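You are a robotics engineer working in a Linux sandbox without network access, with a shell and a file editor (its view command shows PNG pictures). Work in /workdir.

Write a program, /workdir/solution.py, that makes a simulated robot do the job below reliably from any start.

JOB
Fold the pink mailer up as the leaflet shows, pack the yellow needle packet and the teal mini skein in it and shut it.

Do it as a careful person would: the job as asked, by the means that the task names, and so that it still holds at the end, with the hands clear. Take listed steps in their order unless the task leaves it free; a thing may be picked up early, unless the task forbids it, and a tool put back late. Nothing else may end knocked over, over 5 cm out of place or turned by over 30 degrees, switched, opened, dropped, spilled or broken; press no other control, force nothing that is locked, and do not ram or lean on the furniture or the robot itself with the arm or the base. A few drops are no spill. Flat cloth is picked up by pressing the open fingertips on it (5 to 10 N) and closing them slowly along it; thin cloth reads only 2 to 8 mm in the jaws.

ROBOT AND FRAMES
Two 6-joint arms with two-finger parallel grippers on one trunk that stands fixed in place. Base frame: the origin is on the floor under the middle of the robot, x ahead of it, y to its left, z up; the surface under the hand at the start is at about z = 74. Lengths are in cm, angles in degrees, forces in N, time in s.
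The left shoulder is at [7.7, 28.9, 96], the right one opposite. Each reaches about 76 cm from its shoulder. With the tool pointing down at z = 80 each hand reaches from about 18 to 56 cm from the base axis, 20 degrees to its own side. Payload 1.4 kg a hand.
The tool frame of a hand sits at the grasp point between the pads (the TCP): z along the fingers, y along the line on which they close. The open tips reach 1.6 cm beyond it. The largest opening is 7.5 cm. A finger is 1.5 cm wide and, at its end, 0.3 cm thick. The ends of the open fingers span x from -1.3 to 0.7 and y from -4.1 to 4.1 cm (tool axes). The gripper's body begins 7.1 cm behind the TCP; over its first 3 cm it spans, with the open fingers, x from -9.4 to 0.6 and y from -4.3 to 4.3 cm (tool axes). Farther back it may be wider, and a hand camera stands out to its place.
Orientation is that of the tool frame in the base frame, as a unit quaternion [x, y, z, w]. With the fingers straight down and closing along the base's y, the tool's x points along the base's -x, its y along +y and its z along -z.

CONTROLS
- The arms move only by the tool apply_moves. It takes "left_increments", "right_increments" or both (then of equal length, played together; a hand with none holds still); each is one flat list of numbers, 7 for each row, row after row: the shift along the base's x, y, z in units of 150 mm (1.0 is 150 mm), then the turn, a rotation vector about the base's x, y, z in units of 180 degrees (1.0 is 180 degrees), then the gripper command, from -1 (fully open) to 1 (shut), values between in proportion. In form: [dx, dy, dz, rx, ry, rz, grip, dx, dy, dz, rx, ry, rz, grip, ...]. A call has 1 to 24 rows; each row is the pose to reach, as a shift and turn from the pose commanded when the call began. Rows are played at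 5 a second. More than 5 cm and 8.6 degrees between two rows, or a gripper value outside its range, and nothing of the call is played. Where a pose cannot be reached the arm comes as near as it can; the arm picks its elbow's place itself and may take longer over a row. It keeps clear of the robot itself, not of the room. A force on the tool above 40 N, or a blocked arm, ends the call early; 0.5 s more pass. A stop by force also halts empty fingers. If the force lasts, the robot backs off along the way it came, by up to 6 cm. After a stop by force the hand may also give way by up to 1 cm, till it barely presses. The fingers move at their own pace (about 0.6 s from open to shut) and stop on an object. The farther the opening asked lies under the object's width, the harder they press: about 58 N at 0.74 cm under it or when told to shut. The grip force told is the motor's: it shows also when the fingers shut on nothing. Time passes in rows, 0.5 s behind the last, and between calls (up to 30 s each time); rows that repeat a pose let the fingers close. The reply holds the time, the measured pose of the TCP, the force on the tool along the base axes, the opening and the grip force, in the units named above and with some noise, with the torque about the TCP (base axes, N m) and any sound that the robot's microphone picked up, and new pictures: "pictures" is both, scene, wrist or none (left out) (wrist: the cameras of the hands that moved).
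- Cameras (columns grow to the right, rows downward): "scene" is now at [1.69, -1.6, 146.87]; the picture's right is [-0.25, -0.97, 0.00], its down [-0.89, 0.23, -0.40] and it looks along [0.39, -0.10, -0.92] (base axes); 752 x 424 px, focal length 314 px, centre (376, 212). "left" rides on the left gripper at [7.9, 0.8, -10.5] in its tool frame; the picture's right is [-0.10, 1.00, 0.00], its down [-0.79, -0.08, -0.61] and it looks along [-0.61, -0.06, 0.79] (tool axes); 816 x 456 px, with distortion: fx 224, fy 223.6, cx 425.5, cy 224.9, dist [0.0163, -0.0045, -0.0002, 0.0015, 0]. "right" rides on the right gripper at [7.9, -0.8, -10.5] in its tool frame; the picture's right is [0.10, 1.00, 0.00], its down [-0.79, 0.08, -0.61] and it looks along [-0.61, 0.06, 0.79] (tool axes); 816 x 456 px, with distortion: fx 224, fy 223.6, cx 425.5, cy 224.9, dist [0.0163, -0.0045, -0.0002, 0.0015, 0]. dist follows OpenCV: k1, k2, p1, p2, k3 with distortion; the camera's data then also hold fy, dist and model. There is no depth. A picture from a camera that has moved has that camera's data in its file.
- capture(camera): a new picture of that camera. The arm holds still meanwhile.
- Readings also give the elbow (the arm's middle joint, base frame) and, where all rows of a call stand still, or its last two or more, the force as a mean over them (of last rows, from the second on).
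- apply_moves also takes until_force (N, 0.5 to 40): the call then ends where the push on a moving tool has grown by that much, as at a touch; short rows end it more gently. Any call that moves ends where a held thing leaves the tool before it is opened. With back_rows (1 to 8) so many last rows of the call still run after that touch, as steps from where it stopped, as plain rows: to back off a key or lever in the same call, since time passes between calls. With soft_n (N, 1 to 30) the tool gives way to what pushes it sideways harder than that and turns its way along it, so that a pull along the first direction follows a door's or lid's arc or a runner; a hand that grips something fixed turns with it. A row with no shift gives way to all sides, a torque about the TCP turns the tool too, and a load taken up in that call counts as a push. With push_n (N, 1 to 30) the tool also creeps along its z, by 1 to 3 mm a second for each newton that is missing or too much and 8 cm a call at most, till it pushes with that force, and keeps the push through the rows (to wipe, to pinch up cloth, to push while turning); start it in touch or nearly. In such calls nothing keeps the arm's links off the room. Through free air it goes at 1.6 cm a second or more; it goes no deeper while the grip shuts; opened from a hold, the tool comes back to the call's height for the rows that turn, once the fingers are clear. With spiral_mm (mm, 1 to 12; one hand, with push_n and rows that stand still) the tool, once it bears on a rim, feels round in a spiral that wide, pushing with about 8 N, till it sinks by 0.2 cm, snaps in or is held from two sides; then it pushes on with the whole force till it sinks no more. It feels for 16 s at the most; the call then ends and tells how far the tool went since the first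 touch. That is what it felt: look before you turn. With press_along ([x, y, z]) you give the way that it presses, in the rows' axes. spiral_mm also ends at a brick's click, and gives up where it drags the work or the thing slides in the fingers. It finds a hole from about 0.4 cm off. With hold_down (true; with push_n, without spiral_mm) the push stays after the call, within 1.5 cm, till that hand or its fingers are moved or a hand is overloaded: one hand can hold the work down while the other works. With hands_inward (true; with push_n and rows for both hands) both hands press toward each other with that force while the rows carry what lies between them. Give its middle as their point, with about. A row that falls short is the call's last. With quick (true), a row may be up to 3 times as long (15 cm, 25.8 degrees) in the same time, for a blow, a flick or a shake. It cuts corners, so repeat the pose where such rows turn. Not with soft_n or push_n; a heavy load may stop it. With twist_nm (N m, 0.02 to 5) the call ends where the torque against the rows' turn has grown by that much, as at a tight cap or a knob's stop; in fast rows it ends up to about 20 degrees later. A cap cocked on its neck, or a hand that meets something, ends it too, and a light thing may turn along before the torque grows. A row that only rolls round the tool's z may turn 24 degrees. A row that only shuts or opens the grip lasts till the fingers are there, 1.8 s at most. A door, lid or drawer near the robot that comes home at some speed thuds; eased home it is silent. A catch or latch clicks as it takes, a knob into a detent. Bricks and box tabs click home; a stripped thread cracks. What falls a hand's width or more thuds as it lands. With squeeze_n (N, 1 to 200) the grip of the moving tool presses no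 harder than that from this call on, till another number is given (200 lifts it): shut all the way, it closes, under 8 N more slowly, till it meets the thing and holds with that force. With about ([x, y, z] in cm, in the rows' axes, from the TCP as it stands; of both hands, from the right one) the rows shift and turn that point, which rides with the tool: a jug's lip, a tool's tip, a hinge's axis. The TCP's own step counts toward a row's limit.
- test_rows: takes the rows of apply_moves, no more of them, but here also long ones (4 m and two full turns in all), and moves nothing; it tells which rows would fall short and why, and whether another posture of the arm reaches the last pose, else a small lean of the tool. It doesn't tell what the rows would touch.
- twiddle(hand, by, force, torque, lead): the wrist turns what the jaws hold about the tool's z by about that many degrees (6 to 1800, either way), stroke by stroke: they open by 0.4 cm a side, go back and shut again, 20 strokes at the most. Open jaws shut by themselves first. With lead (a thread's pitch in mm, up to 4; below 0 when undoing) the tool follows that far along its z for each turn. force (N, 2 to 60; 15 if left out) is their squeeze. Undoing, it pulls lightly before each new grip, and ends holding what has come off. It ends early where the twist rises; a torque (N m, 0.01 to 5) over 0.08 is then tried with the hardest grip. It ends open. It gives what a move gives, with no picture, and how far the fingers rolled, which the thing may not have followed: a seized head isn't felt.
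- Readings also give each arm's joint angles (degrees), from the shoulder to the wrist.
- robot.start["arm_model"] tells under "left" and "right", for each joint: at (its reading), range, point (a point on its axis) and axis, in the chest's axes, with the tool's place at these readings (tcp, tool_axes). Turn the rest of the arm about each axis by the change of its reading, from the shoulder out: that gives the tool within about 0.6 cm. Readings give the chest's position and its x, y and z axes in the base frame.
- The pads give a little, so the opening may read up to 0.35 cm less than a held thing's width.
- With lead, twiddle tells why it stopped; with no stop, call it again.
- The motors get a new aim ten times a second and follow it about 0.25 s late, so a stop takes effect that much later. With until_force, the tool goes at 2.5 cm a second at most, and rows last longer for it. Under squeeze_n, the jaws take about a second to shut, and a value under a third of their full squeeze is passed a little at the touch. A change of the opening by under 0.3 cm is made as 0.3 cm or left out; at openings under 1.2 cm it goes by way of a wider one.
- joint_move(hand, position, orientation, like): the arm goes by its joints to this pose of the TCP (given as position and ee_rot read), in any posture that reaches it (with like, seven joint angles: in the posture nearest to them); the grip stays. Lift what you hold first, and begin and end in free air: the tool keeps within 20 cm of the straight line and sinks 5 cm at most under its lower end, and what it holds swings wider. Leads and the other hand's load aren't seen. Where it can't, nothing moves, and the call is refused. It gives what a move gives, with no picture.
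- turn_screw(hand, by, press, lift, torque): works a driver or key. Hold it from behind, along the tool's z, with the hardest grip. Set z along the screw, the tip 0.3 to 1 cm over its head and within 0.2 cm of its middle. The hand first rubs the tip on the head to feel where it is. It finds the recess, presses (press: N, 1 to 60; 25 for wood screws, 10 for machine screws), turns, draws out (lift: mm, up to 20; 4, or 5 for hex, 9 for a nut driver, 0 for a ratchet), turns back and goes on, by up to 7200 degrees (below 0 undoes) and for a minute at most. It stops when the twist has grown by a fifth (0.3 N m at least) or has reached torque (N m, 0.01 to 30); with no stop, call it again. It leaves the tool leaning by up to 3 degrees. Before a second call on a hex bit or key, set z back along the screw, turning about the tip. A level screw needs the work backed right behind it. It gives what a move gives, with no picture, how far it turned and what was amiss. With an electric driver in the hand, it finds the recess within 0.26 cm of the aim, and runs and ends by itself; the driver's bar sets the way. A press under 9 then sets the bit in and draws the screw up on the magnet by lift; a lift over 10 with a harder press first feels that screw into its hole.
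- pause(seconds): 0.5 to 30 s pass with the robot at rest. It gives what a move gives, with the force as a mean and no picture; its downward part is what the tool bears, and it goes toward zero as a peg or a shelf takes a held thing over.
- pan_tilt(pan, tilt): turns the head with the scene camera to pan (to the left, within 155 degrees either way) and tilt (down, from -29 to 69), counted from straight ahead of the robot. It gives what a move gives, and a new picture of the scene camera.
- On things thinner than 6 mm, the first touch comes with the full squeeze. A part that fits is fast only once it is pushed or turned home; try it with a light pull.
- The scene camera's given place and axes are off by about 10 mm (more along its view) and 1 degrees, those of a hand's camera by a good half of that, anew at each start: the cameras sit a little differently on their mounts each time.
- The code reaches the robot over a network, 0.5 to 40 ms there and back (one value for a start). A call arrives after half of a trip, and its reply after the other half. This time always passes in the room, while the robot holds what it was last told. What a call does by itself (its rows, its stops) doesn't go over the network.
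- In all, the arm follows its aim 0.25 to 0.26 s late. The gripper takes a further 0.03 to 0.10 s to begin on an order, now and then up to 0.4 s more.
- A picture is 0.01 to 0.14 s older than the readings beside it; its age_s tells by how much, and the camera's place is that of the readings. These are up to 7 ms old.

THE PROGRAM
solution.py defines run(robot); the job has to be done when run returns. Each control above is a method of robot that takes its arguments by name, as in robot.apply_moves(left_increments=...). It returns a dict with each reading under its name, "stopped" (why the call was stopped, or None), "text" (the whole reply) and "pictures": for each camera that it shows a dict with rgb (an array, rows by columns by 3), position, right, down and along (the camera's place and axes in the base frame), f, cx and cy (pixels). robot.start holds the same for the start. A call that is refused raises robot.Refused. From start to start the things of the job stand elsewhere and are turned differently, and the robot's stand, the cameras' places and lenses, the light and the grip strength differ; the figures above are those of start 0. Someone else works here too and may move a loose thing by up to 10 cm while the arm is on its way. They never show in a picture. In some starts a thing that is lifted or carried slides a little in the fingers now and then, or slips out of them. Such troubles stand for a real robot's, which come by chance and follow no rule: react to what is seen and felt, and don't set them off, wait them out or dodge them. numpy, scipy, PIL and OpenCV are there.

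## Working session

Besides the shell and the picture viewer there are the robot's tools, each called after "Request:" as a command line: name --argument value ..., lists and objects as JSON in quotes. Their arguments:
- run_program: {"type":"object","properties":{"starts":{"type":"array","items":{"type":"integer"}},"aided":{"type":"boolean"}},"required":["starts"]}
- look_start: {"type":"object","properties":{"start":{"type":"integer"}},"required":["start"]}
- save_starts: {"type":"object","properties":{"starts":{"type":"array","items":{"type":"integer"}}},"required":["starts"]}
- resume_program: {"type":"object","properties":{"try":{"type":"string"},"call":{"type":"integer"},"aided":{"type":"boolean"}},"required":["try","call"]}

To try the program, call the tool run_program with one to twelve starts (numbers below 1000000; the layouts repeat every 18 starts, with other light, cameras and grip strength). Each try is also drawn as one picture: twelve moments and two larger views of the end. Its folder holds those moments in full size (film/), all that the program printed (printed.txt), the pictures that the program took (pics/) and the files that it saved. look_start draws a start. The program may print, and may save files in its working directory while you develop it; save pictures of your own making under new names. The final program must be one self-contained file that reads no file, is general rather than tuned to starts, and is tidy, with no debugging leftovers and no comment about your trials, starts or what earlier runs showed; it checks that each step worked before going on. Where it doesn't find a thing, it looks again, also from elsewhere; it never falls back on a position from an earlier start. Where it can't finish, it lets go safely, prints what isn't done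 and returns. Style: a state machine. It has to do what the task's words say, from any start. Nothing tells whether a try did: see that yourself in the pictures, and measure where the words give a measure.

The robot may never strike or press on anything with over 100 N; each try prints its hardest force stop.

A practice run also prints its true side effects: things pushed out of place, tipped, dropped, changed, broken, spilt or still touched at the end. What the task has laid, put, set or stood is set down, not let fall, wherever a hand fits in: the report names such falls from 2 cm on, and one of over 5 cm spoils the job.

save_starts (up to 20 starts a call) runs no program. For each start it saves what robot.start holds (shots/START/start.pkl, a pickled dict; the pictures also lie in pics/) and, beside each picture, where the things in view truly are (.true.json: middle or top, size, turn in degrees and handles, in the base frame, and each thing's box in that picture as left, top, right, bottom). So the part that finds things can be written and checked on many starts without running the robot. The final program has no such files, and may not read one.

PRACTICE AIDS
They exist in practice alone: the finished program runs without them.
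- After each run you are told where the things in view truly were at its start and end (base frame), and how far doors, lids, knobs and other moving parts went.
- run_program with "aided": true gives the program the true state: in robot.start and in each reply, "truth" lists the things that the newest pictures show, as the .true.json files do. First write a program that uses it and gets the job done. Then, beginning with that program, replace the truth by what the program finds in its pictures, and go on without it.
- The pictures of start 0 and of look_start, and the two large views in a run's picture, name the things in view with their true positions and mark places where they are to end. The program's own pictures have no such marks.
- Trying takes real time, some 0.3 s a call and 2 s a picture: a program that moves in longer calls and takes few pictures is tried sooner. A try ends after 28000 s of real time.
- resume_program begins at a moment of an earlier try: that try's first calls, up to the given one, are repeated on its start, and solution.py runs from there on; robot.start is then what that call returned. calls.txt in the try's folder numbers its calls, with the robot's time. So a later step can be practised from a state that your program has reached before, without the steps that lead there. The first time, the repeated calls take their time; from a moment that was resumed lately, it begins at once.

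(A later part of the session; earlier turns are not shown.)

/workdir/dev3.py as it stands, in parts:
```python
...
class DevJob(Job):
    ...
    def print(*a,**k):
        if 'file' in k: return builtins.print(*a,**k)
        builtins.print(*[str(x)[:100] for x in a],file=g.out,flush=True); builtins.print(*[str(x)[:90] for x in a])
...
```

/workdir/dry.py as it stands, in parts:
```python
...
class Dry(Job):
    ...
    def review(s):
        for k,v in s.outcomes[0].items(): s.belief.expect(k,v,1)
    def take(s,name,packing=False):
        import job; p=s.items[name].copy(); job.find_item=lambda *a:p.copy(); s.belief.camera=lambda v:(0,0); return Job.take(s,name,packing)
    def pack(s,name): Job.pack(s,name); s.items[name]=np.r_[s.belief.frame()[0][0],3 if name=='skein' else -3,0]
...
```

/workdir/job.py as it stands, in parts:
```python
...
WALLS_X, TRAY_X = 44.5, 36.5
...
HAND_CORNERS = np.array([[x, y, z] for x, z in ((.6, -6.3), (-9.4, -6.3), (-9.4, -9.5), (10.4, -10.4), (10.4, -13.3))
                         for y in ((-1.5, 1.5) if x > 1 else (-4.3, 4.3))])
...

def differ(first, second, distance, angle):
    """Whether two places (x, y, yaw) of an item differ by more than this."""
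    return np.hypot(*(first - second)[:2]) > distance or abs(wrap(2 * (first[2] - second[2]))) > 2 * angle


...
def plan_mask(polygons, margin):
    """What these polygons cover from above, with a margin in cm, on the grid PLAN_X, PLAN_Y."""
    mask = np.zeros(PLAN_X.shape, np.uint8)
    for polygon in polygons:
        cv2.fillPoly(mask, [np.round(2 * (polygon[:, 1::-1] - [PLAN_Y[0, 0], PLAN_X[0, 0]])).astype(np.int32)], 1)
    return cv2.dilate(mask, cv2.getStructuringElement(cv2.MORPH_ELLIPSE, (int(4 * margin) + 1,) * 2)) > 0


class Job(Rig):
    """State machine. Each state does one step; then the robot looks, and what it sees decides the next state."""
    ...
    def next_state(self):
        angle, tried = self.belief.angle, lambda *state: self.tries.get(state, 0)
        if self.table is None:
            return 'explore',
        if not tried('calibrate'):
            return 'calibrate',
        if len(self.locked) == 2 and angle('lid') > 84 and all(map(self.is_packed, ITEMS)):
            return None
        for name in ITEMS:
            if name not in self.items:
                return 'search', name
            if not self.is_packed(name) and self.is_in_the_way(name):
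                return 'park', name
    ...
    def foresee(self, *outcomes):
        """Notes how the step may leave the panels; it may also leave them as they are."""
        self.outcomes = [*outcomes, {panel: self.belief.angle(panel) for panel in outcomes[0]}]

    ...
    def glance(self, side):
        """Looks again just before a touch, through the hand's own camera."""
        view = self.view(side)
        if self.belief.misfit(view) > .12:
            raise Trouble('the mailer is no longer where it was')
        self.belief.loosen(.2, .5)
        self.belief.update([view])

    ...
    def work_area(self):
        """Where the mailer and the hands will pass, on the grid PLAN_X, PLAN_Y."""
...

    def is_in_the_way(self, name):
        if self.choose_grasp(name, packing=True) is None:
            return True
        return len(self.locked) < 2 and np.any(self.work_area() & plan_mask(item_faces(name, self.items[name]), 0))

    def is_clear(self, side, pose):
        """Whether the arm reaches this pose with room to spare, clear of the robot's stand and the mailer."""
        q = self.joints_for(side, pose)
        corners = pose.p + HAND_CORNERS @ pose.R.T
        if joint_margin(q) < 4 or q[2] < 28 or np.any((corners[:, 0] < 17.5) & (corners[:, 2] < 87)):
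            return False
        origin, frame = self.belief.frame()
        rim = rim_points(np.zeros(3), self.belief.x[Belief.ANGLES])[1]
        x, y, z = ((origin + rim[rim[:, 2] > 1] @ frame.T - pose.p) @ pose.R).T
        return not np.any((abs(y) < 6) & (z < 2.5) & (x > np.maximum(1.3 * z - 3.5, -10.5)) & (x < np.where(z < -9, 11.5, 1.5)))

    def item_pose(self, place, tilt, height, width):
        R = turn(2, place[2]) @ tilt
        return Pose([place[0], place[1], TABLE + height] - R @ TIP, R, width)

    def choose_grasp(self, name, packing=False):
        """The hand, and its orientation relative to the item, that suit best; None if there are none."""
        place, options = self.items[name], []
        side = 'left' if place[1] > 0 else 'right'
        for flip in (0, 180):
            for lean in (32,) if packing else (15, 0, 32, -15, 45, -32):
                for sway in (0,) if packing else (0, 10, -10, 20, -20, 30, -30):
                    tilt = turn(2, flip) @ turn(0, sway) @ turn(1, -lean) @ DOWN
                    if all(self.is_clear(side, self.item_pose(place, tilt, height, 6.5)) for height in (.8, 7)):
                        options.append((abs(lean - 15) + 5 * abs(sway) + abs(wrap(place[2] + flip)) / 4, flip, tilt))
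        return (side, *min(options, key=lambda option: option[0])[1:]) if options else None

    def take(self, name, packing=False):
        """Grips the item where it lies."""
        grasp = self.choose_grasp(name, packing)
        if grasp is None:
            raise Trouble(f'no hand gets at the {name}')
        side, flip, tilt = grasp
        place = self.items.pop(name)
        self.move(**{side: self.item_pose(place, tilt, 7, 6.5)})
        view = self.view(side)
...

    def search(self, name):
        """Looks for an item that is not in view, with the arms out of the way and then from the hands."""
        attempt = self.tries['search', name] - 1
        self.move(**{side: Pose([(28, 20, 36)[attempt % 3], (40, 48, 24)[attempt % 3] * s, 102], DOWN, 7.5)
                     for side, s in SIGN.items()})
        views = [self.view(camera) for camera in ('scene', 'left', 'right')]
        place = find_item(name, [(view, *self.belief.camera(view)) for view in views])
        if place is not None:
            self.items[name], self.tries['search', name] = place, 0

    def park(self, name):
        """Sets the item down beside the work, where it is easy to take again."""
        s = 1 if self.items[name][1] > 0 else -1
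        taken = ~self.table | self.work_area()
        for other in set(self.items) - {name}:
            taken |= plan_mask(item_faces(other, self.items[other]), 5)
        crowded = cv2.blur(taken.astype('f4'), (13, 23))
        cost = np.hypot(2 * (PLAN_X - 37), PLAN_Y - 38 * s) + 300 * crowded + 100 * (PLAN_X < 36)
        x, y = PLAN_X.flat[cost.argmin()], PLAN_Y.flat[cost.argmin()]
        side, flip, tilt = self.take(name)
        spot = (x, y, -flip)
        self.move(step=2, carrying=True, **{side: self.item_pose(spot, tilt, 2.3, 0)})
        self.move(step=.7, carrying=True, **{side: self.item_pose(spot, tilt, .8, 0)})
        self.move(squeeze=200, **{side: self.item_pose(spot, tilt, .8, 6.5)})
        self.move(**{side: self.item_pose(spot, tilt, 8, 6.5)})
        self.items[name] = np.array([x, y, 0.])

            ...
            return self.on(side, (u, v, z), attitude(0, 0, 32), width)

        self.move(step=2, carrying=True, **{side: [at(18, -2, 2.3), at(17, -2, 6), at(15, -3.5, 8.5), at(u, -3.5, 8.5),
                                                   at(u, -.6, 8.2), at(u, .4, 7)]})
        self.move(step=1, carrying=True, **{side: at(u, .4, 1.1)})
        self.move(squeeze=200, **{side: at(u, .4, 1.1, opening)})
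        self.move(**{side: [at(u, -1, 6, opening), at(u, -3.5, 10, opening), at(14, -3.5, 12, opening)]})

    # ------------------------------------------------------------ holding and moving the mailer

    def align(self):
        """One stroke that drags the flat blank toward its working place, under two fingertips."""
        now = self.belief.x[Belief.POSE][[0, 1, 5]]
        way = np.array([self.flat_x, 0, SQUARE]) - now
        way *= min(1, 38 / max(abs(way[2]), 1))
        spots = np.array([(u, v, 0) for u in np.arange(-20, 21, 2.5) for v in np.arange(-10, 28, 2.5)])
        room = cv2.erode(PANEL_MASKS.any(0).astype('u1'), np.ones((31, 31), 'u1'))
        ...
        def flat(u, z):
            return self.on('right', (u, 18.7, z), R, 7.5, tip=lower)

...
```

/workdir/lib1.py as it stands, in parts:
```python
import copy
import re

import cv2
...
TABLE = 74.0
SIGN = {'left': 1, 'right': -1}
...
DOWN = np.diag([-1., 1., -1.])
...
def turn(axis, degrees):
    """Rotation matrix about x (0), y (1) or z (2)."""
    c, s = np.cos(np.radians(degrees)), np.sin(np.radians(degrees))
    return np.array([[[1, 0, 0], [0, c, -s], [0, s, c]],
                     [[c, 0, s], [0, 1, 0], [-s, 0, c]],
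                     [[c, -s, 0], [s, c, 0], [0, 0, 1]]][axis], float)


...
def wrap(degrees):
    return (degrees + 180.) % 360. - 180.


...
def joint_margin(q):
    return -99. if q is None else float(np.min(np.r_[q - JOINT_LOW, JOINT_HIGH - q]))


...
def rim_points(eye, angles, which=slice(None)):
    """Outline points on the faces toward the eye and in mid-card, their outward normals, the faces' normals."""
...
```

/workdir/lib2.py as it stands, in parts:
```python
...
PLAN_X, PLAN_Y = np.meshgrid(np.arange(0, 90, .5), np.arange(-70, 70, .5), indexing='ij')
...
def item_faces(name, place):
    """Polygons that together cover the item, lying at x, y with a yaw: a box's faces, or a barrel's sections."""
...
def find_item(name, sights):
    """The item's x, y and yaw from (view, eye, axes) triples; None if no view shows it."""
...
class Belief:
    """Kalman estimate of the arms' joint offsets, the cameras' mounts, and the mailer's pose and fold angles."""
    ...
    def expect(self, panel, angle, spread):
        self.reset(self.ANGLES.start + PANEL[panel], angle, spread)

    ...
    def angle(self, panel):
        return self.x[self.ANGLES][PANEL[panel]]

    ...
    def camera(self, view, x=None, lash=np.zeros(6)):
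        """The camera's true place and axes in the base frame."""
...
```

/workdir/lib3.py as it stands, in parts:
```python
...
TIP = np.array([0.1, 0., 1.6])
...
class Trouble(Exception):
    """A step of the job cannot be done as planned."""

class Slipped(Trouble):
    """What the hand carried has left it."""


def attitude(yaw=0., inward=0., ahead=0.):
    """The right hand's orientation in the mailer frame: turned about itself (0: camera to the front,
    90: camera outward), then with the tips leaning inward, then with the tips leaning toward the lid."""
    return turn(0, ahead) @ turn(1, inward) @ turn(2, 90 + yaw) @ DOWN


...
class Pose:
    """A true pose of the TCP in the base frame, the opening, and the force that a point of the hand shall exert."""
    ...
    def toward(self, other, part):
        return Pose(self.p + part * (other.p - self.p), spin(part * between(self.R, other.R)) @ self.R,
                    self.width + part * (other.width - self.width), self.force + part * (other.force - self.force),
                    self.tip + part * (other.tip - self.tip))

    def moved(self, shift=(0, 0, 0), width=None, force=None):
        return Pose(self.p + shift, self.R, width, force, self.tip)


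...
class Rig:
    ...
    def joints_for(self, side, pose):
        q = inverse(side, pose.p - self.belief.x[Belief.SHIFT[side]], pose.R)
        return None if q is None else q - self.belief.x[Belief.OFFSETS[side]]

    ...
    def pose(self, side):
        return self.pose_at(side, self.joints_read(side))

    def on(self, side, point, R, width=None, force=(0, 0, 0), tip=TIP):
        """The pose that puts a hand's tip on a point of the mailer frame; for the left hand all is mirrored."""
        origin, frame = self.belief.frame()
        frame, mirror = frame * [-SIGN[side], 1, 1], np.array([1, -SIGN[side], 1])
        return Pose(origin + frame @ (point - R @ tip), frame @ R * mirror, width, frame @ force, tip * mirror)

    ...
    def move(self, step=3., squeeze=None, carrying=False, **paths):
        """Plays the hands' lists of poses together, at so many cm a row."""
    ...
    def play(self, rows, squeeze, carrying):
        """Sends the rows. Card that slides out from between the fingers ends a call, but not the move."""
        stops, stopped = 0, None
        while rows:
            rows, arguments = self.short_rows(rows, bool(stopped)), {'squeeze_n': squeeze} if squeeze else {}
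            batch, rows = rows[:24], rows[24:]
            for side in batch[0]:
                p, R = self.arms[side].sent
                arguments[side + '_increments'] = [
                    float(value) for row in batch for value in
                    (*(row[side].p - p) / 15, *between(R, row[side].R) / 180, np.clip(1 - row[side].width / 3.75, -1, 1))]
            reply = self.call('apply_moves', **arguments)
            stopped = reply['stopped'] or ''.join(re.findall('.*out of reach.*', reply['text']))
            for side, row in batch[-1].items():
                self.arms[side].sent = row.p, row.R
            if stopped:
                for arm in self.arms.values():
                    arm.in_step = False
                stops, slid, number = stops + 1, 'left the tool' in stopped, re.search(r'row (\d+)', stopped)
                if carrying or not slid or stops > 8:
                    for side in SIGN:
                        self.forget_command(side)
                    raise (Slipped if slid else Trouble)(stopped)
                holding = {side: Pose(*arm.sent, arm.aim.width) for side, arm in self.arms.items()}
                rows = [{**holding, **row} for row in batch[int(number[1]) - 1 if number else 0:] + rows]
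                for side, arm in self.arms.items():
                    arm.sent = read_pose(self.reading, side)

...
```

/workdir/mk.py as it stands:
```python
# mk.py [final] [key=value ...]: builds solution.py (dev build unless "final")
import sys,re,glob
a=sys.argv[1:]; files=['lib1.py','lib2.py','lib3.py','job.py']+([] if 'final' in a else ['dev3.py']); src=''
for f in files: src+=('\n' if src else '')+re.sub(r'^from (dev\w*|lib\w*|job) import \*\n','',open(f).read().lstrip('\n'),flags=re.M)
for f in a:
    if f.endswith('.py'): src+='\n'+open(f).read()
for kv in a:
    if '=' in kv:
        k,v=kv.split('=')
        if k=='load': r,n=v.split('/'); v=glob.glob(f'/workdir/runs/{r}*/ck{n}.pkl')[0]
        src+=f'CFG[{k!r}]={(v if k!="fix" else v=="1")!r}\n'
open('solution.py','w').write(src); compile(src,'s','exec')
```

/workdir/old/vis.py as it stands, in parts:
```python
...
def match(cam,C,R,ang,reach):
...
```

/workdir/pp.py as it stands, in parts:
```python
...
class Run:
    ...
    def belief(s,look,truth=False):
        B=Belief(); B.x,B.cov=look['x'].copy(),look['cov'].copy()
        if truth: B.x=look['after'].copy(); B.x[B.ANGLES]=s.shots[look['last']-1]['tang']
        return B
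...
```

```bash
cd /workdir && python3 - <<'E'
s=open('job.py').read()
a=s.index("    def is_in_the_way(self, name):"); b=s.index("    def search(self, name):")
s=s[:a]+'''    def is_in_the_way(self, name):
        if self.choose_grasp(name) is None:
            return True
        return len(self.locked) < 2 and np.any(self.work_area() & plan_mask(item_faces(name, self.items[name]), 0))

    def reaches(self, side, pose):
        """Whether the arm gets to this pose with room to spare and clear of the robot's stand."""
        q, corners = self.joints_for(side, pose), pose.p + HAND_CORNERS @ pose.R.T
        return joint_margin(q) > 4 and q[2] > 28 and not np.any((corners[:, 0] < 17.5) & (corners[:, 2] < 87))

    def meets_mailer(self, pose):
        """Whether a hand in this pose is too near to a raised panel."""
        origin, frame = self.belief.frame()
        rim = rim_points(np.zeros(3), self.belief.x[Belief.ANGLES])[1]
        x, y, z = ((origin + rim[rim[:, 2] > 1] @ frame.T - pose.p) @ pose.R).T
        beside = (x > np.maximum(1.3 * z - 3.5, -10.5)) & (x < np.where(z < -9, 11.5, 1.5))
        return np.any(beside & (abs(y) < 6) & (z < 2.5))

    def choose_grasp(self, name, spot=None):
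        """The hand, flip and tilt that suit best to carry the item to a spot, else to the tray; None if none does."""
        place, options = self.items[name], []
        side = 'left' if place[1] > 0 else 'right'
        ways = itertools.product((0, 180), (15, 0, 32, -15, 45, -32), (0, 10, -10, 20, -20, 30, -30))
        for flip, lean, sway in ways if spot else ((0, 32, 0), (180, 32, 0)):
            tilt = turn(2, flip) @ turn(0, sway) @ turn(1, -lean) @ DOWN
            low, high = item_pose(place, tilt, .8, 6.5), item_pose(place, tilt, 7, 6.5)
            goal = item_pose((*(spot or (TRAY_X - 1, 18 * SIGN[side])), -flip), tilt, .8, 6.5)
            path = [high] + [low.toward(goal, part) for part in np.linspace(0, 1, 9)]
            if all(self.reaches(side, pose) for pose in path) and not any(map(self.meets_mailer, (low, high))):
                options.append((abs(lean - 15) + 5 * abs(sway) + abs(wrap(place[2] + flip)) / 4, flip, tilt))
        return (side, *min(options, key=lambda option: option[0])[1:]) if options else None

    def take(self, name, grasp):
        """Grips the item where it lies and lifts it a little; tells where that was."""
        if grasp is None:
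            raise Trouble(f'no hand gets at the {name}')
        side, _, tilt = grasp
        place = self.items.pop(name)
        self.move(**{side: item_pose(place, tilt, 7, 6.5)})
        view = self.view(side)
        found = find_item(name, [(view, *self.belief.camera(view))])
        if found is not None:
            self.items[name] = found.copy()
            found[2] = place[2] + wrap(2 * (found[2] - place[2])) / 2
        if found is None or differ(found, place, 3, 20):
            raise Trouble(f'the {name} is no longer where it was')
        self.move(step=1.5, **{side: [item_pose(found, tilt, height, 6.5) for height in (4, .8)]})
        self.move(squeeze=18, **{side: item_pose(found, tilt, .8, 0)})
        del self.items[name]
        if not 1.2 < self.reading[side + '_grip_width'] < 4.5:
            raise Trouble(f'the {name} is not in the jaws')
        self.move(step=1.5, carrying=True, **{side: item_pose(found, tilt, 2.3, 0)})
        return found

    def set_down(self, name, side, place, tilt):
        self.move(step=2, carrying=True, **{side: item_pose(place, tilt, 2.3, 0)})
        self.move(step=.7, carrying=True, **{side: item_pose(place, tilt, .8, 0)})
        self.move(squeeze=200, **{side: item_pose(place, tilt, .8, 6.5)})
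        self.move(**{side: item_pose(place, tilt, 8, 6.5)})
        self.items[name] = np.array(place, float)

'''+s[b:]
a=s.index("        x, y = PLAN_X.flat[cost.argmin()]"); b=s.index("    # ------------------------------------------------------------ holding and moving")
s=s[:a]+'''        spot = PLAN_X.flat[cost.argmin()], PLAN_Y.flat[cost.argmin()]
        grasp = self.choose_grasp(name, spot)
        self.take(name, grasp)
        side, flip, tilt = grasp
        self.set_down(name, side, (*spot, -flip), tilt)

    def pack(self, name):
        """Carries the item over the side wall and lays it on the tray's floor; if that fails, brings it back."""
        self.foresee({side + ' wing': self.belief.angle(side + ' wing') - 6 for side in SIGN})
        grasp = self.choose_grasp(name)
        place = self.take(name, grasp)
        side, _, tilt = grasp
        origin, frame = self.belief.frame()
        u, opening = 2.5, self.reading[side + '_grip_width'] + 1.4
        for other in filter(self.is_packed, self.items):
            u = 2.5 * SIGN[side] * np.sign((self.items[other][:2] - origin[:2]) @ frame[:2, 0])

        def at(u, v, z, width=0.):
            return self.on(side, (u, v, z), attitude(0, 0, 32), width)

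        try:
            self.glance('scene')
            self.move(step=2, carrying=True, **{side: [at(18, -1, 2.3), at(17, -2, 6), at(15, -3.5, 8.5),
                                                       at(u, -3.5, 8.5), at(u, -.6, 8.2), at(u, .4, 7)]})
            self.move(step=1, carrying=True, **{side: at(u, .4, 1.1)})
            if self.miss(side)[2] > .8:
                raise Trouble(f'the {name} does not get down to the floor')
        except Trouble:
            if self.reading[side + '_grip_width'] > 1.2:
                now = self.pose(side)
                now = now.moved((0, 0, max(0, TABLE + 10 - now.p[2])), 0)
                self.move(step=2, carrying=True, **{side: [now, item_pose(place, tilt, 8.5, 0)]})
                self.set_down(name, side, place, tilt)
            raise
        self.move(squeeze=200, **{side: at(u, .4, 1.1, opening)})
        self.move(**{side: [at(u, -1, 6, opening), at(u, -3.5, 10, opening), at(14, -3.5, 12, opening)]})

'''+s[b:]
s=s.replace('''def differ(first''','''def item_pose(place, tilt, height, width):
    """The hand's pose at an item that lies at x, y, yaw; tilt is its orientation relative to the item."""
    R = turn(2, place[2]) @ tilt
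    return Pose([place[0], place[1], TABLE + height] - R @ TIP, R, width)


def differ(first''')
open('job.py','w').write(s)
s=open('lib1.py').read()
s=s.replace("import copy\n","import copy\nimport itertools\n")
open('lib1.py','w').write(s)
s=open('lib3.py').read()
s=s.replace('''class Slipped(Trouble):
    """What the hand carried has left it."""


''','').replace("raise (Slipped if slid else Trouble)(stopped)","raise Trouble(stopped)")
open('lib3.py','w').write(s)
s=open('dry.py').read()
s=s.replace("def take(s,name,packing=False):","def take(s,name,grasp):").replace("return Job.take(s,name,packing)","return Job.take(s,name,grasp)")
s=s.replace("""        for k,v in s.outcomes[0].items(): s.belief.expect(k,v,1)""","""        for k,v in s.outcomes[0].items():
            if not(k.endswith('wing') and s.belief.angle(k)>80): s.belief.expect(k,v,1)
    def miss(s,side): return np.zeros(3)""")
open('dry.py','w').write(s)
E
time python3 dry.py 0 1 2 3 4 5 6 7 8 9 10 11 12 13 14 15 16 17 2>&1 | grep -v Done | cut -c1-150
```

```text
start 0 {'mailer': [27.7, -2.9, -114.0], 'packet': [43.3, -32.3, 119.0], 'skein': [28.7, 20.0, -19.0]}
   ['park skein', 'park packet', 'align']
start 1 {'mailer': [26.3, -0.5, -117.0], 'packet': [25.5, -37.2, 64.0], 'skein': [29.9, 27.1, -49.0]}
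   ['park skein', 'park packet', 'align']
start 2 {'mailer': [41.0, -11.4, 11.0], 'packet': [42.4, -32.3, 80.0], 'skein': [51.5, 20.5, -47.0]}
   ['park skein', 'park packet', 'align', 'align', 'align']
start 3 {'mailer': [33.8, 5.9, -65.0], 'packet': [36.6, -28.6, 156.0], 'skein': [24.3, 29.6, 22.0]}
   ['park skein', 'park packet', 'align']
start 4 {'mailer': [29.6, 8.3, -76.0], 'packet': [27.3, -31.0, -89.0], 'skein': [34.8, 32.9, 11.0]}
   ['park skein', 'park packet', 'align']
start 5 {'mailer': [42.8, 6.5, -79.0], 'packet': [42.2, -33.4, -81.0], 'skein': [39.0, 33.6, -26.0]}
   ['park skein', 'park packet', 'align']
start 6 {'mailer': [42.3, -0.2, -72.0], 'packet': [32.3, -41.0, -42.0], 'skein': [47.6, 26.1, -33.0]}
   ['park skein', 'align']
start 7 {'mailer': [40.5, -11.2, -17.0], 'packet': [40.0, -31.7, 141.0], 'skein': [43.9, 28.1, 6.0]}
   ['park skein', 'park packet', 'align', 'align']
start 8 {'mailer': [37.1, -2.2, -121.0], 'packet': [47.2, -37.4, 99.0], 'skein': [35.7, 25.6, -24.0]}
   ['park skein', 'park packet', 'align']
start 9 {'mailer': [40.9, 14.4, -106.0], 'packet': [25.2, -20.4, -150.0], 'skein': [53.7, 39.8, -22.0]}
   ['park packet', 'align']
start 10 {'mailer': [44.5, 8.6, -55.0], 'packet': [67.4, -16.7, 169.0], 'skein': [62.2, 34.1, -27.0]}
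   ['park skein', 'park packet', 'align']
start 11 {'mailer': [45.9, 5.2, -154.0], 'packet': [40.9, -27.5, -150.0], 'skein': [41.2, 26.1, -36.0]}
   ['park skein', 'park packet', 'align', 'align']
start 12 {'mailer': [43.4, 0.4, -160.0], 'packet': [46.4, -37.1, 10.0], 'skein': [50.6, 23.7, 23.0]}
   ['park skein', 'align', 'align']
start 13 {'mailer': [46.7, 12.5, -131.0], 'packet': [47.0, -12.0, -40.0], 'skein': [52.3, 33.0, -1.0]}
   ['park skein', 'park packet', 'align', 'align']
start 14 {'mailer': [32.1, 10.7, -182.0], 'packet': [44.0, -29.4, -24.0], 'skein': [36.5, 28.6, -5.0]}
   ['park skein', 'park packet', 'align', 'align', 'align']
start 15 {'mailer': [46.5, -0.2, -119.0], 'packet': [37.9, -28.8, -152.0], 'skein': [57.7, 27.2, -41.0]}
   ['park skein', 'park packet', 'align']
start 16 {'mailer': [44.3, -10.8, -82.0], 'packet': [45.7, -45.0, -60.0], 'skein': [58.7, 28.5, -9.0]}
   ['park skein', 'align']
start 17 {'mailer': [39.5, 3.2, -134.0], 'packet': [32.9, -31.3, -143.0], 'skein': [43.0, 35.7, -33.0]}
   ['park skein', 'align', 'align']
real	0m20.196s
user	0m20.122s
sys	0m0.094s
```

```bash
cd /workdir && python3 mk.py fix=0 tries=3; cat > sm.sh <<'E'
#!/bin/bash
# sm.sh RUN...: only what is out of the ordinary (repeated states, troubles, BAD estimates), plus the last line
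for d in $(for r in "$@"; do ls -d runs/$r*; done); do echo "#### $d"; python3 - $d/log.txt <<'P'
import sys,re,os
L=[re.sub(r' +',' ',re.sub(r' t=\d+','',l.rstrip())).replace('[ ','[') for l in open(sys.argv[1]) if not re.match(r' \d',l)]
B=[]
for l in L:
    if l.startswith('=='): B.append([l])
    elif B and not(l.startswith(' glance') or l.startswith(' calibrate')): B[-1].append(l)
key=lambda b:re.sub(r'^== \d+ ([^\[]*)\[.*',r'\1',b[0]).strip()
keys=[key(b) for b in B]; out=[]
for b,k in zip(B,keys):
    odd=os.environ.get('ALL') or keys.count(k)>1 and k!='align' or any(re.search('BAD|cut short|!|CRASH|Not done|Could not',l) for l in b[1:]) or b is B[-1]
    if odd: out.append('\n'+' '.join(b).replace('== ','').replace(' review err',' ~').replace('the force on the tool passed its limit at','')[:int(os.environ.get('W',230))]+'\n')
    else: out.append(b[0].split()[1]+':'+k[:4]+k.partition(' ')[2][:1]+' ')
print(''.join(out).replace('\n\n','\n').strip())
P
done
E
```

```text
(no output)
```

Request:
run_program --starts '[4,5,7,8,9,10]' --aided true

```text
start 4: the program ran to its end; ended at 684 s after 353 calls; force stops 7, the hardest at 42 N; side effects: none; picture: runs/073_start4/film.png
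truly, at the start (base frame, cm): pink mailer middle [29.6, 8.3, 74.1], turned -76.0 degrees; yellow needle packet middle [27.3, -31.0, 74.8], turned -89.0 degrees; pink mailer inside top [30.0, 8.4, 74.3], turned -76.0 degrees; teal mini skein middle [34.8, 32.9, 75.7], turned 11.0 degrees; pink mailer left back ear middle [35.5, 21.7, 74.1], turned to 0.0 degrees (shut 90.0, open 0.0); pink mailer left outer wall middle [26.7, 20.5, 74.1], turned to -0.0 degrees (shut 90.0, open 0.0); pink mailer left wall top middle [25.8, 23.9, 74.1], turned to 0.0 degrees (shut 90.0, open 0.0); pink mailer right front ear middle [23.7, -5.0, 74.1], turned to -0.0 degrees (shut 90.0, open 0.0); pink mailer left inner wall middle [25.0, 27.2, 74.1], turned to 0.0 degrees (shut 90.0, open 0.0); pink mailer right outer wall middle [32.6, -3.8, 74.1], turned to -0.0 degrees (shut 90.0, open 0.0); pink mailer right wall top middle [33.4, -7.2, 74.1], turned to 0.0 degrees (shut 90.0, open 0.0); pink mailer left lid wing middle [44.6, 22.8, 74.1], turned to 0.0 degrees (shut 90.0, open 0.0); pink mailer right inner wall middle [34.2, -10.5, 74.1], turned to 0.0 degrees (shut 90.0, open 0.0); pink mailer back wall middle [38.4, 10.5, 74.1], turned to -0.0 degrees (shut 90.0, open 0.0); pink mailer left front ear middle [18.2, 17.5, 74.1], turned to -0.0 degrees (shut 90.0, open 0.0); pink mailer front wall middle [20.8, 6.2, 74.1], turned to 0.0 degrees (shut 90.0, open 0.0)
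truly, at the end (base frame, cm): pink mailer middle [46.4, 2.0, 74.1], turned -84.0 degrees; yellow needle packet middle [36.4, -37.2, 74.8], turned 0.0 degrees; pink mailer inside top [46.8, 2.0, 74.3], turned -84.0 degrees; teal mini skein middle [37.2, 38.1, 75.7], turned -2.0 degrees; pink mailer right inner wall middle [47.7, -9.3, 83.2], turned to 23.2 degrees (shut 90.0, open 0.0); pink mailer right wall top middle [47.8, -10.4, 80.0], turned to 28.0 degrees (shut 90.0, open 0.0); pink mailer right front ear middle [42.7, -7.6, 78.0], turned to 86.9 degrees (shut 90.0, open 0.0); pink mailer left inner wall middle [44.2, 21.3, 74.2], turned to -0.0 degrees (shut 90.0, open 0.0); pink mailer left front ear middle [40.7, 10.6, 78.0], turned to 84.8 degrees (shut 90.0, open 0.0); pink mailer left wall top middle [44.6, 17.9, 74.2], turned to -0.0 degrees (shut 90.0, open 0.0); pink mailer right outer wall middle [47.6, -8.8, 76.9], turned to 60.5 degrees (shut 90.0, open 0.0); pink mailer left outer wall middle [45.0, 14.4, 74.2], turned to 0.4 degrees (shut 90.0, open 0.0); pink mailer left back ear middle [50.3, 11.7, 78.0], turned to 84.3 degrees (shut 90.0, open 0.0); pink mailer left lid wing middle [56.5, 13.7, 85.0], turned to 0.1 degrees (shut 90.0, open 0.0); pink mailer right back ear middle [52.3, -6.6, 78.0], turned to 85.9 degrees (shut 90.0, open 0.0); pink mailer right lid wing middle [57.1, -6.5, 85.8], turned to 53.5 degrees (shut 90.0, open 0.0)
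truly, parts that move: pink mailer left back ear turns from 90 (shut) to 0 (open) degrees: 0 at the start, -0.9 to 142.9 on the way, 84.3 at the end; pink mailer left outer wall turns from 90 (shut) to 0 (open) degrees: -0 at the start, -0.3 to 0.8 on the way, 0.4 at the end; pink mailer left wall top turns from 90 (shut) to 0 (open) degrees: 0 at the start, 0 to 0.1 on the way, -0 at the end; pink mailer right front ear turns from 90 (shut) to 0 (open) degrees: -0 at the start, -6.7 to 145 on the way, 86.9 at the end; pink mailer left inner wall turns from 90 (shut) to 0 (open) degrees: 0 at the start, 0 to 0.1 on the way, -0 at the end; pink mailer right outer wall turns from 90 (shut) to 0 (open) degrees: -0 at the start, -0.2 to 106.1 on the way, 60.5 at the end; pink mailer right wall top turns from 90 (shut) to 0 (open) degrees: 0 at the start, -1.6 to 52.1 on the way, 28 at the end; pink mailer left lid wing turns from 90 (shut) to 0 (open) degrees: 0 at the start, 0 to 0.1 on the way, 0.1 at the end
lift_back was cut short: stopped in row 19 (left hand): the force on the tool passed its limit at 42 N (the reading
lift_back was cut short: stopped in row 4 (left hand): the force on the tool passed its limit at 40 N (the readings
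Could not withdraw: stopped in row 3 (left hand): the force on the tool passed its limit at 40 N (the readings
raise_front was cut short: stopped in row 3 (right hand): the force on the tool passed its limit at 40 N (the reading
roll_side right was cut short: stopped in row 2 (right hand): the force on the tool passed its limit at 40 N (the reading
roll_side right was cut short: stopped in row 2 (right hand): the force on the tool passed its limit at 40 N (the reading
roll_side right was cut short: stopped in row 3 (left hand): the force on the tool passed its limit at 40 N (the readings

start 5: the program ran to its end; ended at 518 s after 277 calls; force stops 3, the hardest at 40 N; side effects: none; picture: runs/073_start5/film.png
truly, at the start (base frame, cm): pink mailer middle [42.8, 6.5, 74.1], turned -79.0 degrees; yellow needle packet middle [42.2, -33.4, 74.8], turned -81.0 degrees; pink mailer inside top [43.2, 6.5, 74.3], turned -79.0 degrees; teal mini skein middle [39.0, 33.6, 75.7], turned -26.0 degrees; pink mailer left front ear middle [31.9, 16.2, 74.1], turned to -0.0 degrees (shut 90.0, open 0.0); pink mailer left wall top middle [39.8, 22.2, 74.1], turned to 0.0 degrees (shut 90.0, open 0.0); pink mailer left outer wall middle [40.5, 18.8, 74.1], turned to -0.0 degrees (shut 90.0, open 0.0); pink mailer left inner wall middle [39.2, 25.5, 74.1], turned to 0.0 degrees (shut 90.0, open 0.0); pink mailer left back ear middle [49.4, 19.6, 74.1], turned to 0.0 degrees (shut 90.0, open 0.0); pink mailer front wall middle [34.0, 4.8, 74.1], turned to 0.0 degrees (shut 90.0, open 0.0); pink mailer back wall middle [51.7, 8.2, 74.1], turned to -0.0 degrees (shut 90.0, open 0.0); pink mailer left lid wing middle [58.6, 20.2, 74.1], turned to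 0.0 degrees (shut 90.0, open 0.0); pink mailer right front ear middle [36.2, -6.6, 74.1], turned to -0.0 degrees (shut 90.0, open 0.0); pink mailer right outer wall middle [45.2, -5.8, 74.1], turned to -0.0 degrees (shut 90.0, open 0.0); pink mailer lid middle [60.5, 9.8, 74.1], turned to -0.0 degrees (shut 90.0, open 0.0); pink mailer right back ear middle [53.8, -3.3, 74.1], turned to 0.0 degrees (shut 90.0, open 0.0)
truly, at the end (base frame, cm): pink mailer middle [45.5, 1.6, 74.1], turned -88.0 degrees; yellow needle packet middle [37.2, -38.0, 74.8], turned 0.0 degrees; pink mailer inside top [45.9, 1.6, 74.3], turned -88.0 degrees; teal mini skein middle [37.1, 37.4, 75.7], turned 3.0 degrees; pink mailer left front ear middle [41.6, 10.7, 77.4], turned to 84.2 degrees (shut 90.0, open 0.0); pink mailer left inner wall middle [44.8, 21.0, 74.2], turned to 0.1 degrees (shut 90.0, open 0.0); pink mailer left lid wing middle [53.6, 12.4, 86.0], turned to 0.1 degrees (shut 90.0, open 0.0); pink mailer left wall top middle [44.9, 17.5, 74.2], turned to 0.1 degrees (shut 90.0, open 0.0); pink mailer right inner wall middle [46.2, -17.8, 74.2], turned to 0.2 degrees (shut 90.0, open 0.0); pink mailer right front ear middle [42.2, -7.8, 77.4], turned to 85.6 degrees (shut 90.0, open 0.0); pink mailer right wall top middle [46.0, -14.4, 74.2], turned to -0.2 degrees (shut 90.0, open 0.0); pink mailer left outer wall middle [45.1, 14.0, 74.2], turned to 0.0 degrees (shut 90.0, open 0.0); pink mailer right lid wing middle [53.8, -8.6, 86.1], turned to 15.5 degrees (shut 90.0, open 0.0); pink mailer left back ear middle [49.2, 11.0, 77.7], turned to 83.8 degrees (shut 90.0, open 0.0); pink mailer right outer wall middle [45.9, -10.9, 74.2], turned to 0.0 degrees (shut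 90.0, open 0.0); pink mailer right back ear middle [49.8, -7.6, 77.7], turned to 84.2 degrees (shut 90.0, open 0.0)
truly, parts that move: pink mailer left front ear turns from 90 (shut) to 0 (open) degrees: -0 at the start, -13.6 to 142.8 on the way, 84.2 at the end; pink mailer left wall top turns from 90 (shut) to 0 (open) degrees: 0 at the start, 0 to 0.2 on the way, 0.1 at the end; pink mailer left outer wall turns from 90 (shut) to 0 (open) degrees: -0 at the start, -0.2 to 0.3 on the way, 0 at the end; pink mailer left inner wall turns from 90 (shut) to 0 (open) degrees: 0 at the start, 0 to 0.2 on the way, 0.1 at the end; pink mailer left back ear turns from 90 (shut) to 0 (open) degrees: 0 at the start, -1.1 to 142.3 on the way, 83.8 at the end; pink mailer front wall turns from 90 (shut) to 0 (open) degrees: 0 at the start, 0 to 141.4 on the way, 84.2 at the end; pink mailer back wall turns from 90 (shut) to 0 (open) degrees: -0 at the start, -0.1 to 140.9 on the way, 78.2 at the end; pink mailer left lid wing turns from 90 (shut) to 0 (open) degrees: 0 at the start, 0 to 0.1 on the way, 0.1 at the end
roll_side right was cut short: stopped in row 2 (right hand): the force on the tool passed its limit at 40 N (the reading
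roll_side right was cut short: stopped in row 2 (right hand): the force on the tool passed its limit at 40 N (the reading
roll_side right was cut short: stopped in row 2 (right hand): the force on the tool passed its limit at 40 N (the reading

start 7: the program ran to its end; ended at 965 s after 495 calls; force stops 1, the hardest at 40 N; side effects: none; picture: runs/073_start7/film.png
truly, at the start (base frame, cm): pink mailer middle [40.5, -11.2, 74.1], turned -17.0 degrees; yellow needle packet middle [40.0, -31.7, 74.8], turned 141.0 degrees; pink mailer inside top [40.6, -10.8, 74.3], turned -17.0 degrees; teal mini skein middle [43.9, 28.1, 75.7], turned 6.0 degrees; pink mailer left back ear middle [31.9, 0.7, 74.1], turned to 0.0 degrees (shut 90.0, open 0.0); pink mailer left lid wing middle [35.5, 9.1, 74.1], turned to 0.0 degrees (shut 90.0, open 0.0); pink mailer left wall top middle [25.1, -6.6, 74.1], turned to 0.0 degrees (shut 90.0, open 0.0); pink mailer left inner wall middle [21.9, -5.7, 74.1], turned to 0.0 degrees (shut 90.0, open 0.0); pink mailer left outer wall middle [28.5, -7.6, 74.1], turned to -0.0 degrees (shut 90.0, open 0.0); pink mailer back wall middle [43.1, -2.5, 74.1], turned to -0.0 degrees (shut 90.0, open 0.0); pink mailer lid middle [45.6, 6.0, 74.1], turned to -0.0 degrees (shut 90.0, open 0.0); pink mailer tuck flap middle [48.0, 14.2, 74.1], turned to -0.0 degrees (shut 90.0, open 0.0); pink mailer left front ear middle [26.8, -16.4, 74.1], turned to -0.0 degrees (shut 90.0, open 0.0); pink mailer front wall middle [37.9, -19.8, 74.1], turned to 0.0 degrees (shut 90.0, open 0.0); pink mailer right lid wing middle [55.7, 3.1, 74.1], turned to 0.0 degrees (shut 90.0, open 0.0); pink mailer right back ear middle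 [54.1, -6.0, 74.1], turned to 0.0 degrees (shut 90.0, open 0.0)
truly, at the end (base frame, cm): pink mailer right wall top middle [35.3, -8.7, 80.5], turned to 88.6 degrees (shut 90.0, open 0.0); pink mailer left wall top middle [36.0, 9.3, 80.4], turned to 90.7 degrees (shut 90.0, open 0.0); pink mailer right outer wall middle [35.3, -9.1, 77.3], turned to 89.6 degrees (shut 90.0, open 0.0); pink mailer left outer wall middle [36.0, 9.6, 77.3], turned to 89.6 degrees (shut 90.0, open 0.0); pink mailer right lid wing middle [35.4, -8.0, 77.9], turned to 89.1 degrees (shut 90.0, open 0.0); pink mailer right inner wall middle [35.3, -8.4, 77.4], turned to 90.8 degrees (shut 90.0, open 0.0); pink mailer left lid wing middle [36.1, 8.4, 77.9], turned to 92.2 degrees (shut 90.0, open 0.0); pink mailer left inner wall middle [36.0, 8.9, 77.3], turned to 88.7 degrees (shut 90.0, open 0.0); pink mailer lid middle [35.7, 0.3, 80.2], turned to 91.4 degrees (shut 90.0, open 0.0); pink mailer front wall middle [29.7, 0.5, 77.3], turned to 89.3 degrees (shut 90.0, open 0.0); pink mailer tuck flap middle [30.0, 0.5, 77.2], turned to 88.2 degrees (shut 90.0, open 0.0)
truly, parts that move: pink mailer left back ear turns from 90 (shut) to 0 (open) degrees: 0 at the start, -1.1 to 143.3 on the way, 89.5 at the end; pink mailer left lid wing turns from 90 (shut) to 0 (open) degrees: 0 at the start, 0 to 153.9 on the way, 92.2 at the end; pink mailer left wall top turns from 90 (shut) to 0 (open) degrees: 0 at the start, -1.4 to 98.2 on the way, 90.7 at the end; pink mailer left inner wall turns from 90 (shut) to 0 (open) degrees: 0 at the start, 0 to 110.7 on the way, 88.7 at the end; pink mailer left outer wall turns from 90 (shut) to 0 (open) degrees: -0 at the start, -0.4 to 90.2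 on the way, 89.6 at the end; pink mailer back wall turns from 90 (shut) to 0 (open) degrees: -0 at the start, -0.1 to 140.8 on the way, 90.9 at the end; pink mailer lid turns from 90 (shut) to 0 (open) degrees: -0 at the start, -25.4 to 91.4 on the way, 91.4 at the end; pink mailer tuck flap turns from 90 (shut) to 0 (open) degrees: -0 at the start, -3.6 to 121.2 on the way, 88.2 at the end
roll_side right was cut short: stopped in row 1 (right hand): the force on the tool passed its limit at 40 N (the reading
Done: the mailer is folded, packed and shut.

start 8: the program ran to its end; ended at 411 s after 233 calls; force stops 0; side effects: none; picture: runs/073_start8/film.png
truly, at the start (base frame, cm): pink mailer middle [37.1, -2.2, 74.1], turned -121.0 degrees; yellow needle packet middle [47.2, -37.4, 74.8], turned 99.0 degrees; pink mailer inside top [37.4, -2.5, 74.3], turned -121.0 degrees; teal mini skein middle [35.7, 25.6, 75.7], turned -24.0 degrees; pink mailer right back ear middle [38.6, -16.8, 74.1], turned to 0.0 degrees (shut 90.0, open 0.0); pink mailer right outer wall middle [30.6, -12.9, 74.1], turned to -0.0 degrees (shut 90.0, open 0.0); pink mailer right wall top middle [28.7, -15.9, 74.1], turned to 0.0 degrees (shut 90.0, open 0.0); pink mailer right inner wall middle [27.0, -18.8, 74.1], turned to 0.0 degrees (shut 90.0, open 0.0); pink mailer back wall middle [44.8, -7.0, 74.1], turned to -0.0 degrees (shut 90.0, open 0.0); pink mailer right lid wing middle [47.0, -20.6, 74.1], turned to 0.0 degrees (shut 90.0, open 0.0); pink mailer right front ear middle [23.4, -7.5, 74.1], turned to -0.0 degrees (shut 90.0, open 0.0); pink mailer front wall middle [29.3, 2.4, 74.1], turned to 0.0 degrees (shut 90.0, open 0.0); pink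 mailer left front ear middle [35.5, 12.3, 74.1], turned to -0.0 degrees (shut 90.0, open 0.0); pink mailer lid middle [52.4, -11.6, 74.1], turned to -0.0 degrees (shut 90.0, open 0.0); pink mailer left outer wall middle [43.6, 8.4, 74.1], turned to -0.0 degrees (shut 90.0, open 0.0); pink mailer left wall top middle [45.4, 11.4, 74.1], turned to 0.0 degrees (shut 90.0, open 0.0)
truly, at the end (base frame, cm): pink mailer middle [45.8, 0.5, 74.1], turned -88.0 degrees; yellow needle packet middle [37.0, -36.9, 74.8], turned -180.0 degrees; pink mailer inside top [46.2, 0.5, 74.3], turned -88.0 degrees; teal mini skein middle [36.7, 38.4, 75.7], turned 6.0 degrees; pink mailer right front ear middle [39.9, -11.3, 77.1], turned to -0.7 degrees (shut 90.0, open 0.0); pink mailer left front ear middle [39.1, 11.9, 77.1], turned to -0.7 degrees (shut 90.0, open 0.0); pink mailer right inner wall middle [46.5, -18.9, 74.2], turned to 0.3 degrees (shut 90.0, open 0.0); pink mailer left inner wall middle [45.2, 19.9, 74.2], turned to 0.0 degrees (shut 90.0, open 0.0); pink mailer right wall top middle [46.3, -15.5, 74.2], turned to 0.9 degrees (shut 90.0, open 0.0); pink mailer left lid wing middle [54.1, 11.3, 85.9], turned to 0.1 degrees (shut 90.0, open 0.0); pink mailer left wall top middle [45.3, 16.5, 74.2], turned to 0.4 degrees (shut 90.0, open 0.0); pink mailer right lid wing middle [54.2, -9.6, 86.1], turned to 15.6 degrees (shut 90.0, open 0.0); pink mailer right outer wall middle [46.2, -12.0, 74.2], turned to 0.0 degrees (shut 90.0, open 0.0); pink mailer left outer wall middle [45.4, 13.0, 74.2], turned to 0.1 degrees (shut 90.0, open 0.0); pink mailer left back ear middle [52.1, 12.4, 77.1], turned to -1.0 degrees (shut 90.0, open 0.0); pink mailer right back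 ear middle [52.7, -10.9, 77.1], turned to 1.0 degrees (shut 90.0, open 0.0)
truly, parts that move: pink mailer right back ear turns from 90 (shut) to 0 (open) degrees: 0 at the start, -10.7 to 1.2 on the way, 1 at the end; pink mailer right outer wall turns from 90 (shut) to 0 (open) degrees: -0 at the start, -0 to 8.4 on the way, 0 at the end; pink mailer right wall top turns from 90 (shut) to 0 (open) degrees: 0 at the start, 0 to 3.1 on the way, 0.9 at the end; pink mailer right inner wall turns from 90 (shut) to 0 (open) degrees: 0 at the start, 0 to 0.3 on the way, 0.3 at the end; pink mailer back wall turns from 90 (shut) to 0 (open) degrees: -0 at the start, -0.1 to 140.6 on the way, 76.7 at the end; pink mailer right lid wing turns from 90 (shut) to 0 (open) degrees: 0 at the start, 0 to 32.6 on the way, 15.6 at the end; pink mailer right front ear turns from 90 (shut) to 0 (open) degrees: -0 at the start, -8.5 to 7.2 on the way, -0.7 at the end; pink mailer front wall turns from 90 (shut) to 0 (open) degrees: 0 at the start, 0 to 138.9 on the way, 82.6 at the end
fold_ears right was cut short: the right arm cannot reach [ 55. -19.  79.]
fold_ears right was cut short: the right arm cannot reach [ 55. -19.  79.]
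fold_ears right was cut short: the right arm cannot reach [ 55. -19.  79.]

start 9: the program ran to its end; ended at 816 s after 427 calls; force stops 3, the hardest at 40 N; side effects: none; picture: runs/073_start9/film.png
truly, at the start (base frame, cm): pink mailer middle [40.9, 14.4, 74.1], turned -106.0 degrees; yellow needle packet middle [25.2, -20.4, 74.8], turned -150.0 degrees; pink mailer inside top [41.3, 14.3, 74.3], turned -106.0 degrees; teal mini skein middle [53.7, 39.8, 75.7], turned -22.0 degrees; pink mailer right front ear middle [29.1, 5.8, 74.1], turned to -0.0 degrees (shut 90.0, open 0.0); pink mailer right inner wall middle [35.4, -4.2, 74.1], turned to 0.0 degrees (shut 90.0, open 0.0); pink mailer right wall top middle [36.4, -0.9, 74.1], turned to 0.0 degrees (shut 90.0, open 0.0); pink mailer right outer wall middle [37.4, 2.4, 74.1], turned to -0.0 degrees (shut 90.0, open 0.0); pink mailer right back ear middle [46.2, 0.8, 74.1], turned to 0.0 degrees (shut 90.0, open 0.0); pink mailer front wall middle [32.2, 17.0, 74.1], turned to 0.0 degrees (shut 90.0, open 0.0); pink mailer back wall middle [49.6, 11.9, 74.1], turned to -0.0 degrees (shut 90.0, open 0.0); pink mailer right lid wing middle [55.2, -0.8, 74.1], turned to 0.0 degrees (shut 90.0, open 0.0); pink mailer left front ear middle [35.6, 28.1, 74.1], turned to -0.0 degrees (shut 90.0, open 0.0); pink mailer lid middle [58.1, 9.4, 74.1], turned to -0.0 degrees (shut 90.0, open 0.0); pink mailer left outer wall middle [44.4, 26.4, 74.1], turned to -0.0 degrees (shut 90.0, open 0.0); pink mailer left inner wall middle [46.4, 33.0, 74.1], turned to 0.0 degrees (shut 90.0, open 0.0)
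truly, at the end (base frame, cm): pink mailer middle [43.6, 1.6, 74.2], turned -90.0 degrees; yellow needle packet middle [37.2, -37.8, 74.8], turned 179.0 degrees; pink mailer inside top [44.0, 1.6, 74.3], turned -90.0 degrees; teal mini skein middle [53.7, 39.8, 75.7], turned -22.0 degrees; pink mailer left lid wing middle [49.7, 12.2, 86.3], turned to 0.0 degrees (shut 90.0, open 0.0); pink mailer left inner wall middle [43.4, 20.7, 75.6], turned to 27.1 degrees (shut 90.0, open 0.0); pink mailer right lid wing middle [49.3, -8.8, 86.3], turned to 15.7 degrees (shut 90.0, open 0.0); pink mailer right wall top middle [43.7, -7.4, 80.5], turned to 89.4 degrees (shut 90.0, open 0.0); pink mailer left front ear middle [40.2, 11.1, 77.1], turned to 77.5 degrees (shut 90.0, open 0.0); pink mailer left wall top middle [43.5, 17.6, 74.2], turned to 0.2 degrees (shut 90.0, open 0.0); pink mailer right outer wall middle [43.7, -7.8, 77.3], turned to 89.6 degrees (shut 90.0, open 0.0); pink mailer left outer wall middle [43.5, 14.1, 74.2], turned to -0.0 degrees (shut 90.0, open 0.0); pink mailer right inner wall middle [43.7, -7.0, 77.4], turned to 90.0 degrees (shut 90.0, open 0.0); pink mailer left back ear middle [46.9, 10.9, 77.2], turned to 83.7 degrees (shut 90.0, open 0.0); pink mailer lid middle [49.8, 1.7, 86.2], turned to -0.2 degrees (shut 90.0, open 0.0); pink mailer front wall middle [37.7, 1.5, 77.3], turned to 90.4 degrees (shut 90.0, open 0.0)
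truly, parts that move: pink mailer right front ear turns from 90 (shut) to 0 (open) degrees: -0 at the start, -4.7 to 141.8 on the way, 89.5 at the end; pink mailer right inner wall turns from 90 (shut) to 0 (open) degrees: 0 at the start, -0.1 to 121.8 on the way, 90 at the end; pink mailer right wall top turns from 90 (shut) to 0 (open) degrees: 0 at the start, -1.9 to 91.7 on the way, 89.4 at the end; pink mailer right outer wall turns from 90 (shut) to 0 (open) degrees: -0 at the start, -0.2 to 91.6 on the way, 89.6 at the end; pink mailer right back ear turns from 90 (shut) to 0 (open) degrees: 0 at the start, -9.8 to 141 on the way, 89.5 at the end; pink mailer front wall turns from 90 (shut) to 0 (open) degrees: 0 at the start, 0 to 137 on the way, 90.4 at the end; pink mailer back wall turns from 90 (shut) to 0 (open) degrees: -0 at the start, -0.1 to 140.9 on the way, 88.7 at the end; pink mailer right lid wing turns from 90 (shut) to 0 (open) degrees: 0 at the start, 0 to 33.9 on the way, 15.7 at the end
park skein was cut short: the skein is no longer where it was
park skein was cut short: the skein is no longer where it was
roll_side right was cut short: stopped in row 2 (right hand): the force on the tool passed its limit at 40 N (the reading
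roll_side left was cut short: the mailer is no longer where it was
roll_side left was cut short: the mailer is no longer where it was
roll_side left was cut short: stopped in row 4 (left hand): the force on the tool passed its limit at 40 N (the readings
Could not draw back: stopped in row 1 (left hand): the force on the tool passed its limit at 40 N (the readings

start 10: the program ran to its end; ended at 983 s after 515 calls; force stops 2, the hardest at 40 N; side effects: none; picture: runs/073_start10/film.png
truly, at the start (base frame, cm): pink mailer middle [44.5, 8.6, 74.1], turned -55.0 degrees; yellow needle packet middle [67.4, -16.7, 74.8], turned 169.0 degrees; pink mailer inside top [44.9, 8.8, 74.3], turned -55.0 degrees; teal mini skein middle [62.2, 34.1, 75.7], turned -27.0 degrees; pink mailer left inner wall middle [33.3, 24.4, 74.1], turned to 0.0 degrees (shut 90.0, open 0.0); pink mailer left wall top middle [35.3, 21.6, 74.1], turned to 0.0 degrees (shut 90.0, open 0.0); pink mailer left outer wall middle [37.3, 18.8, 74.1], turned to -0.0 degrees (shut 90.0, open 0.0); pink mailer left back ear middle [45.0, 23.2, 74.1], turned to 0.0 degrees (shut 90.0, open 0.0); pink mailer left front ear middle [30.5, 12.9, 74.1], turned to -0.0 degrees (shut 90.0, open 0.0); pink mailer left lid wing middle [53.1, 27.6, 74.1], turned to 0.0 degrees (shut 90.0, open 0.0)
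truly, at the end (base frame, cm): pink mailer right wall top middle [35.3, -8.8, 80.5], turned to 89.4 degrees (shut 90.0, open 0.0); pink mailer left wall top middle [36.0, 9.2, 80.4], turned to 90.8 degrees (shut 90.0, open 0.0); pink mailer right outer wall middle [35.3, -9.1, 77.3], turned to 89.6 degrees (shut 90.0, open 0.0); pink mailer left outer wall middle [36.0, 9.6, 77.3], turned to 89.6 degrees (shut 90.0, open 0.0); pink mailer right lid wing middle [35.4, -8.0, 77.9], turned to 89.1 degrees (shut 90.0, open 0.0); pink mailer right inner wall middle [35.4, -8.4, 77.4], turned to 90.0 degrees (shut 90.0, open 0.0); pink mailer left lid wing middle [36.0, 8.3, 77.9], turned to 91.5 degrees (shut 90.0, open 0.0); pink mailer left inner wall middle [36.0, 8.8, 77.3], turned to 88.6 degrees (shut 90.0, open 0.0); pink mailer lid middle [35.7, 0.2, 80.2], turned to 91.1 degrees (shut 90.0, open 0.0); pink mailer front wall middle [29.7, 0.4, 77.3], turned to 89.2 degrees (shut 90.0, open 0.0); pink mailer tuck flap middle [30.0, 0.4, 77.2], turned to 88.5 degrees (shut 90.0, open 0.0); pink mailer back wall middle [41.5, 0.0, 77.3], turned to 91.2 degrees (shut 90.0, open 0.0)
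truly, parts that move: pink mailer left inner wall turns from 90 (shut) to 0 (open) degrees: 0 at the start, 0 to 110.7 on the way, 88.6 at the end; pink mailer left wall top turns from 90 (shut) to 0 (open) degrees: 0 at the start, -1.5 to 98.3 on the way, 90.8 at the end; pink mailer left outer wall turns from 90 (shut) to 0 (open) degrees: -0 at the start, -0.4 to 90.1 on the way, 89.6 at the end; pink mailer left back ear turns from 90 (shut) to 0 (open) degrees: 0 at the start, -1.1 to 141.9 on the way, 89.5 at the end; pink mailer left front ear turns from 90 (shut) to 0 (open) degrees: -0 at the start, -13.3 to 142.8 on the way, 89.5 at the end; pink mailer left lid wing turns from 90 (shut) to 0 (open) degrees: 0 at the start, 0 to 152.7 on the way, 91.5 at the end; pink mailer back wall turns from 90 (shut) to 0 (open) degrees: -0 at the start, -0.1 to 140.4 on the way, 91.2 at the end; pink mailer lid turns from 90 (shut) to 0 (open) degrees: -0 at the start, -25.6 to 91.1 on the way, 91.1 at the end
park skein was cut short: the skein is no longer where it was
roll_side right was cut short: stopped in row 1 (right hand): the force on the tool passed its limit at 40 N (the reading
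roll_side right was cut short: stopped in row 2 (right hand): the force on the tool passed its limit at 40 N (the reading
Done: the mailer is folded, packed and shut.
```

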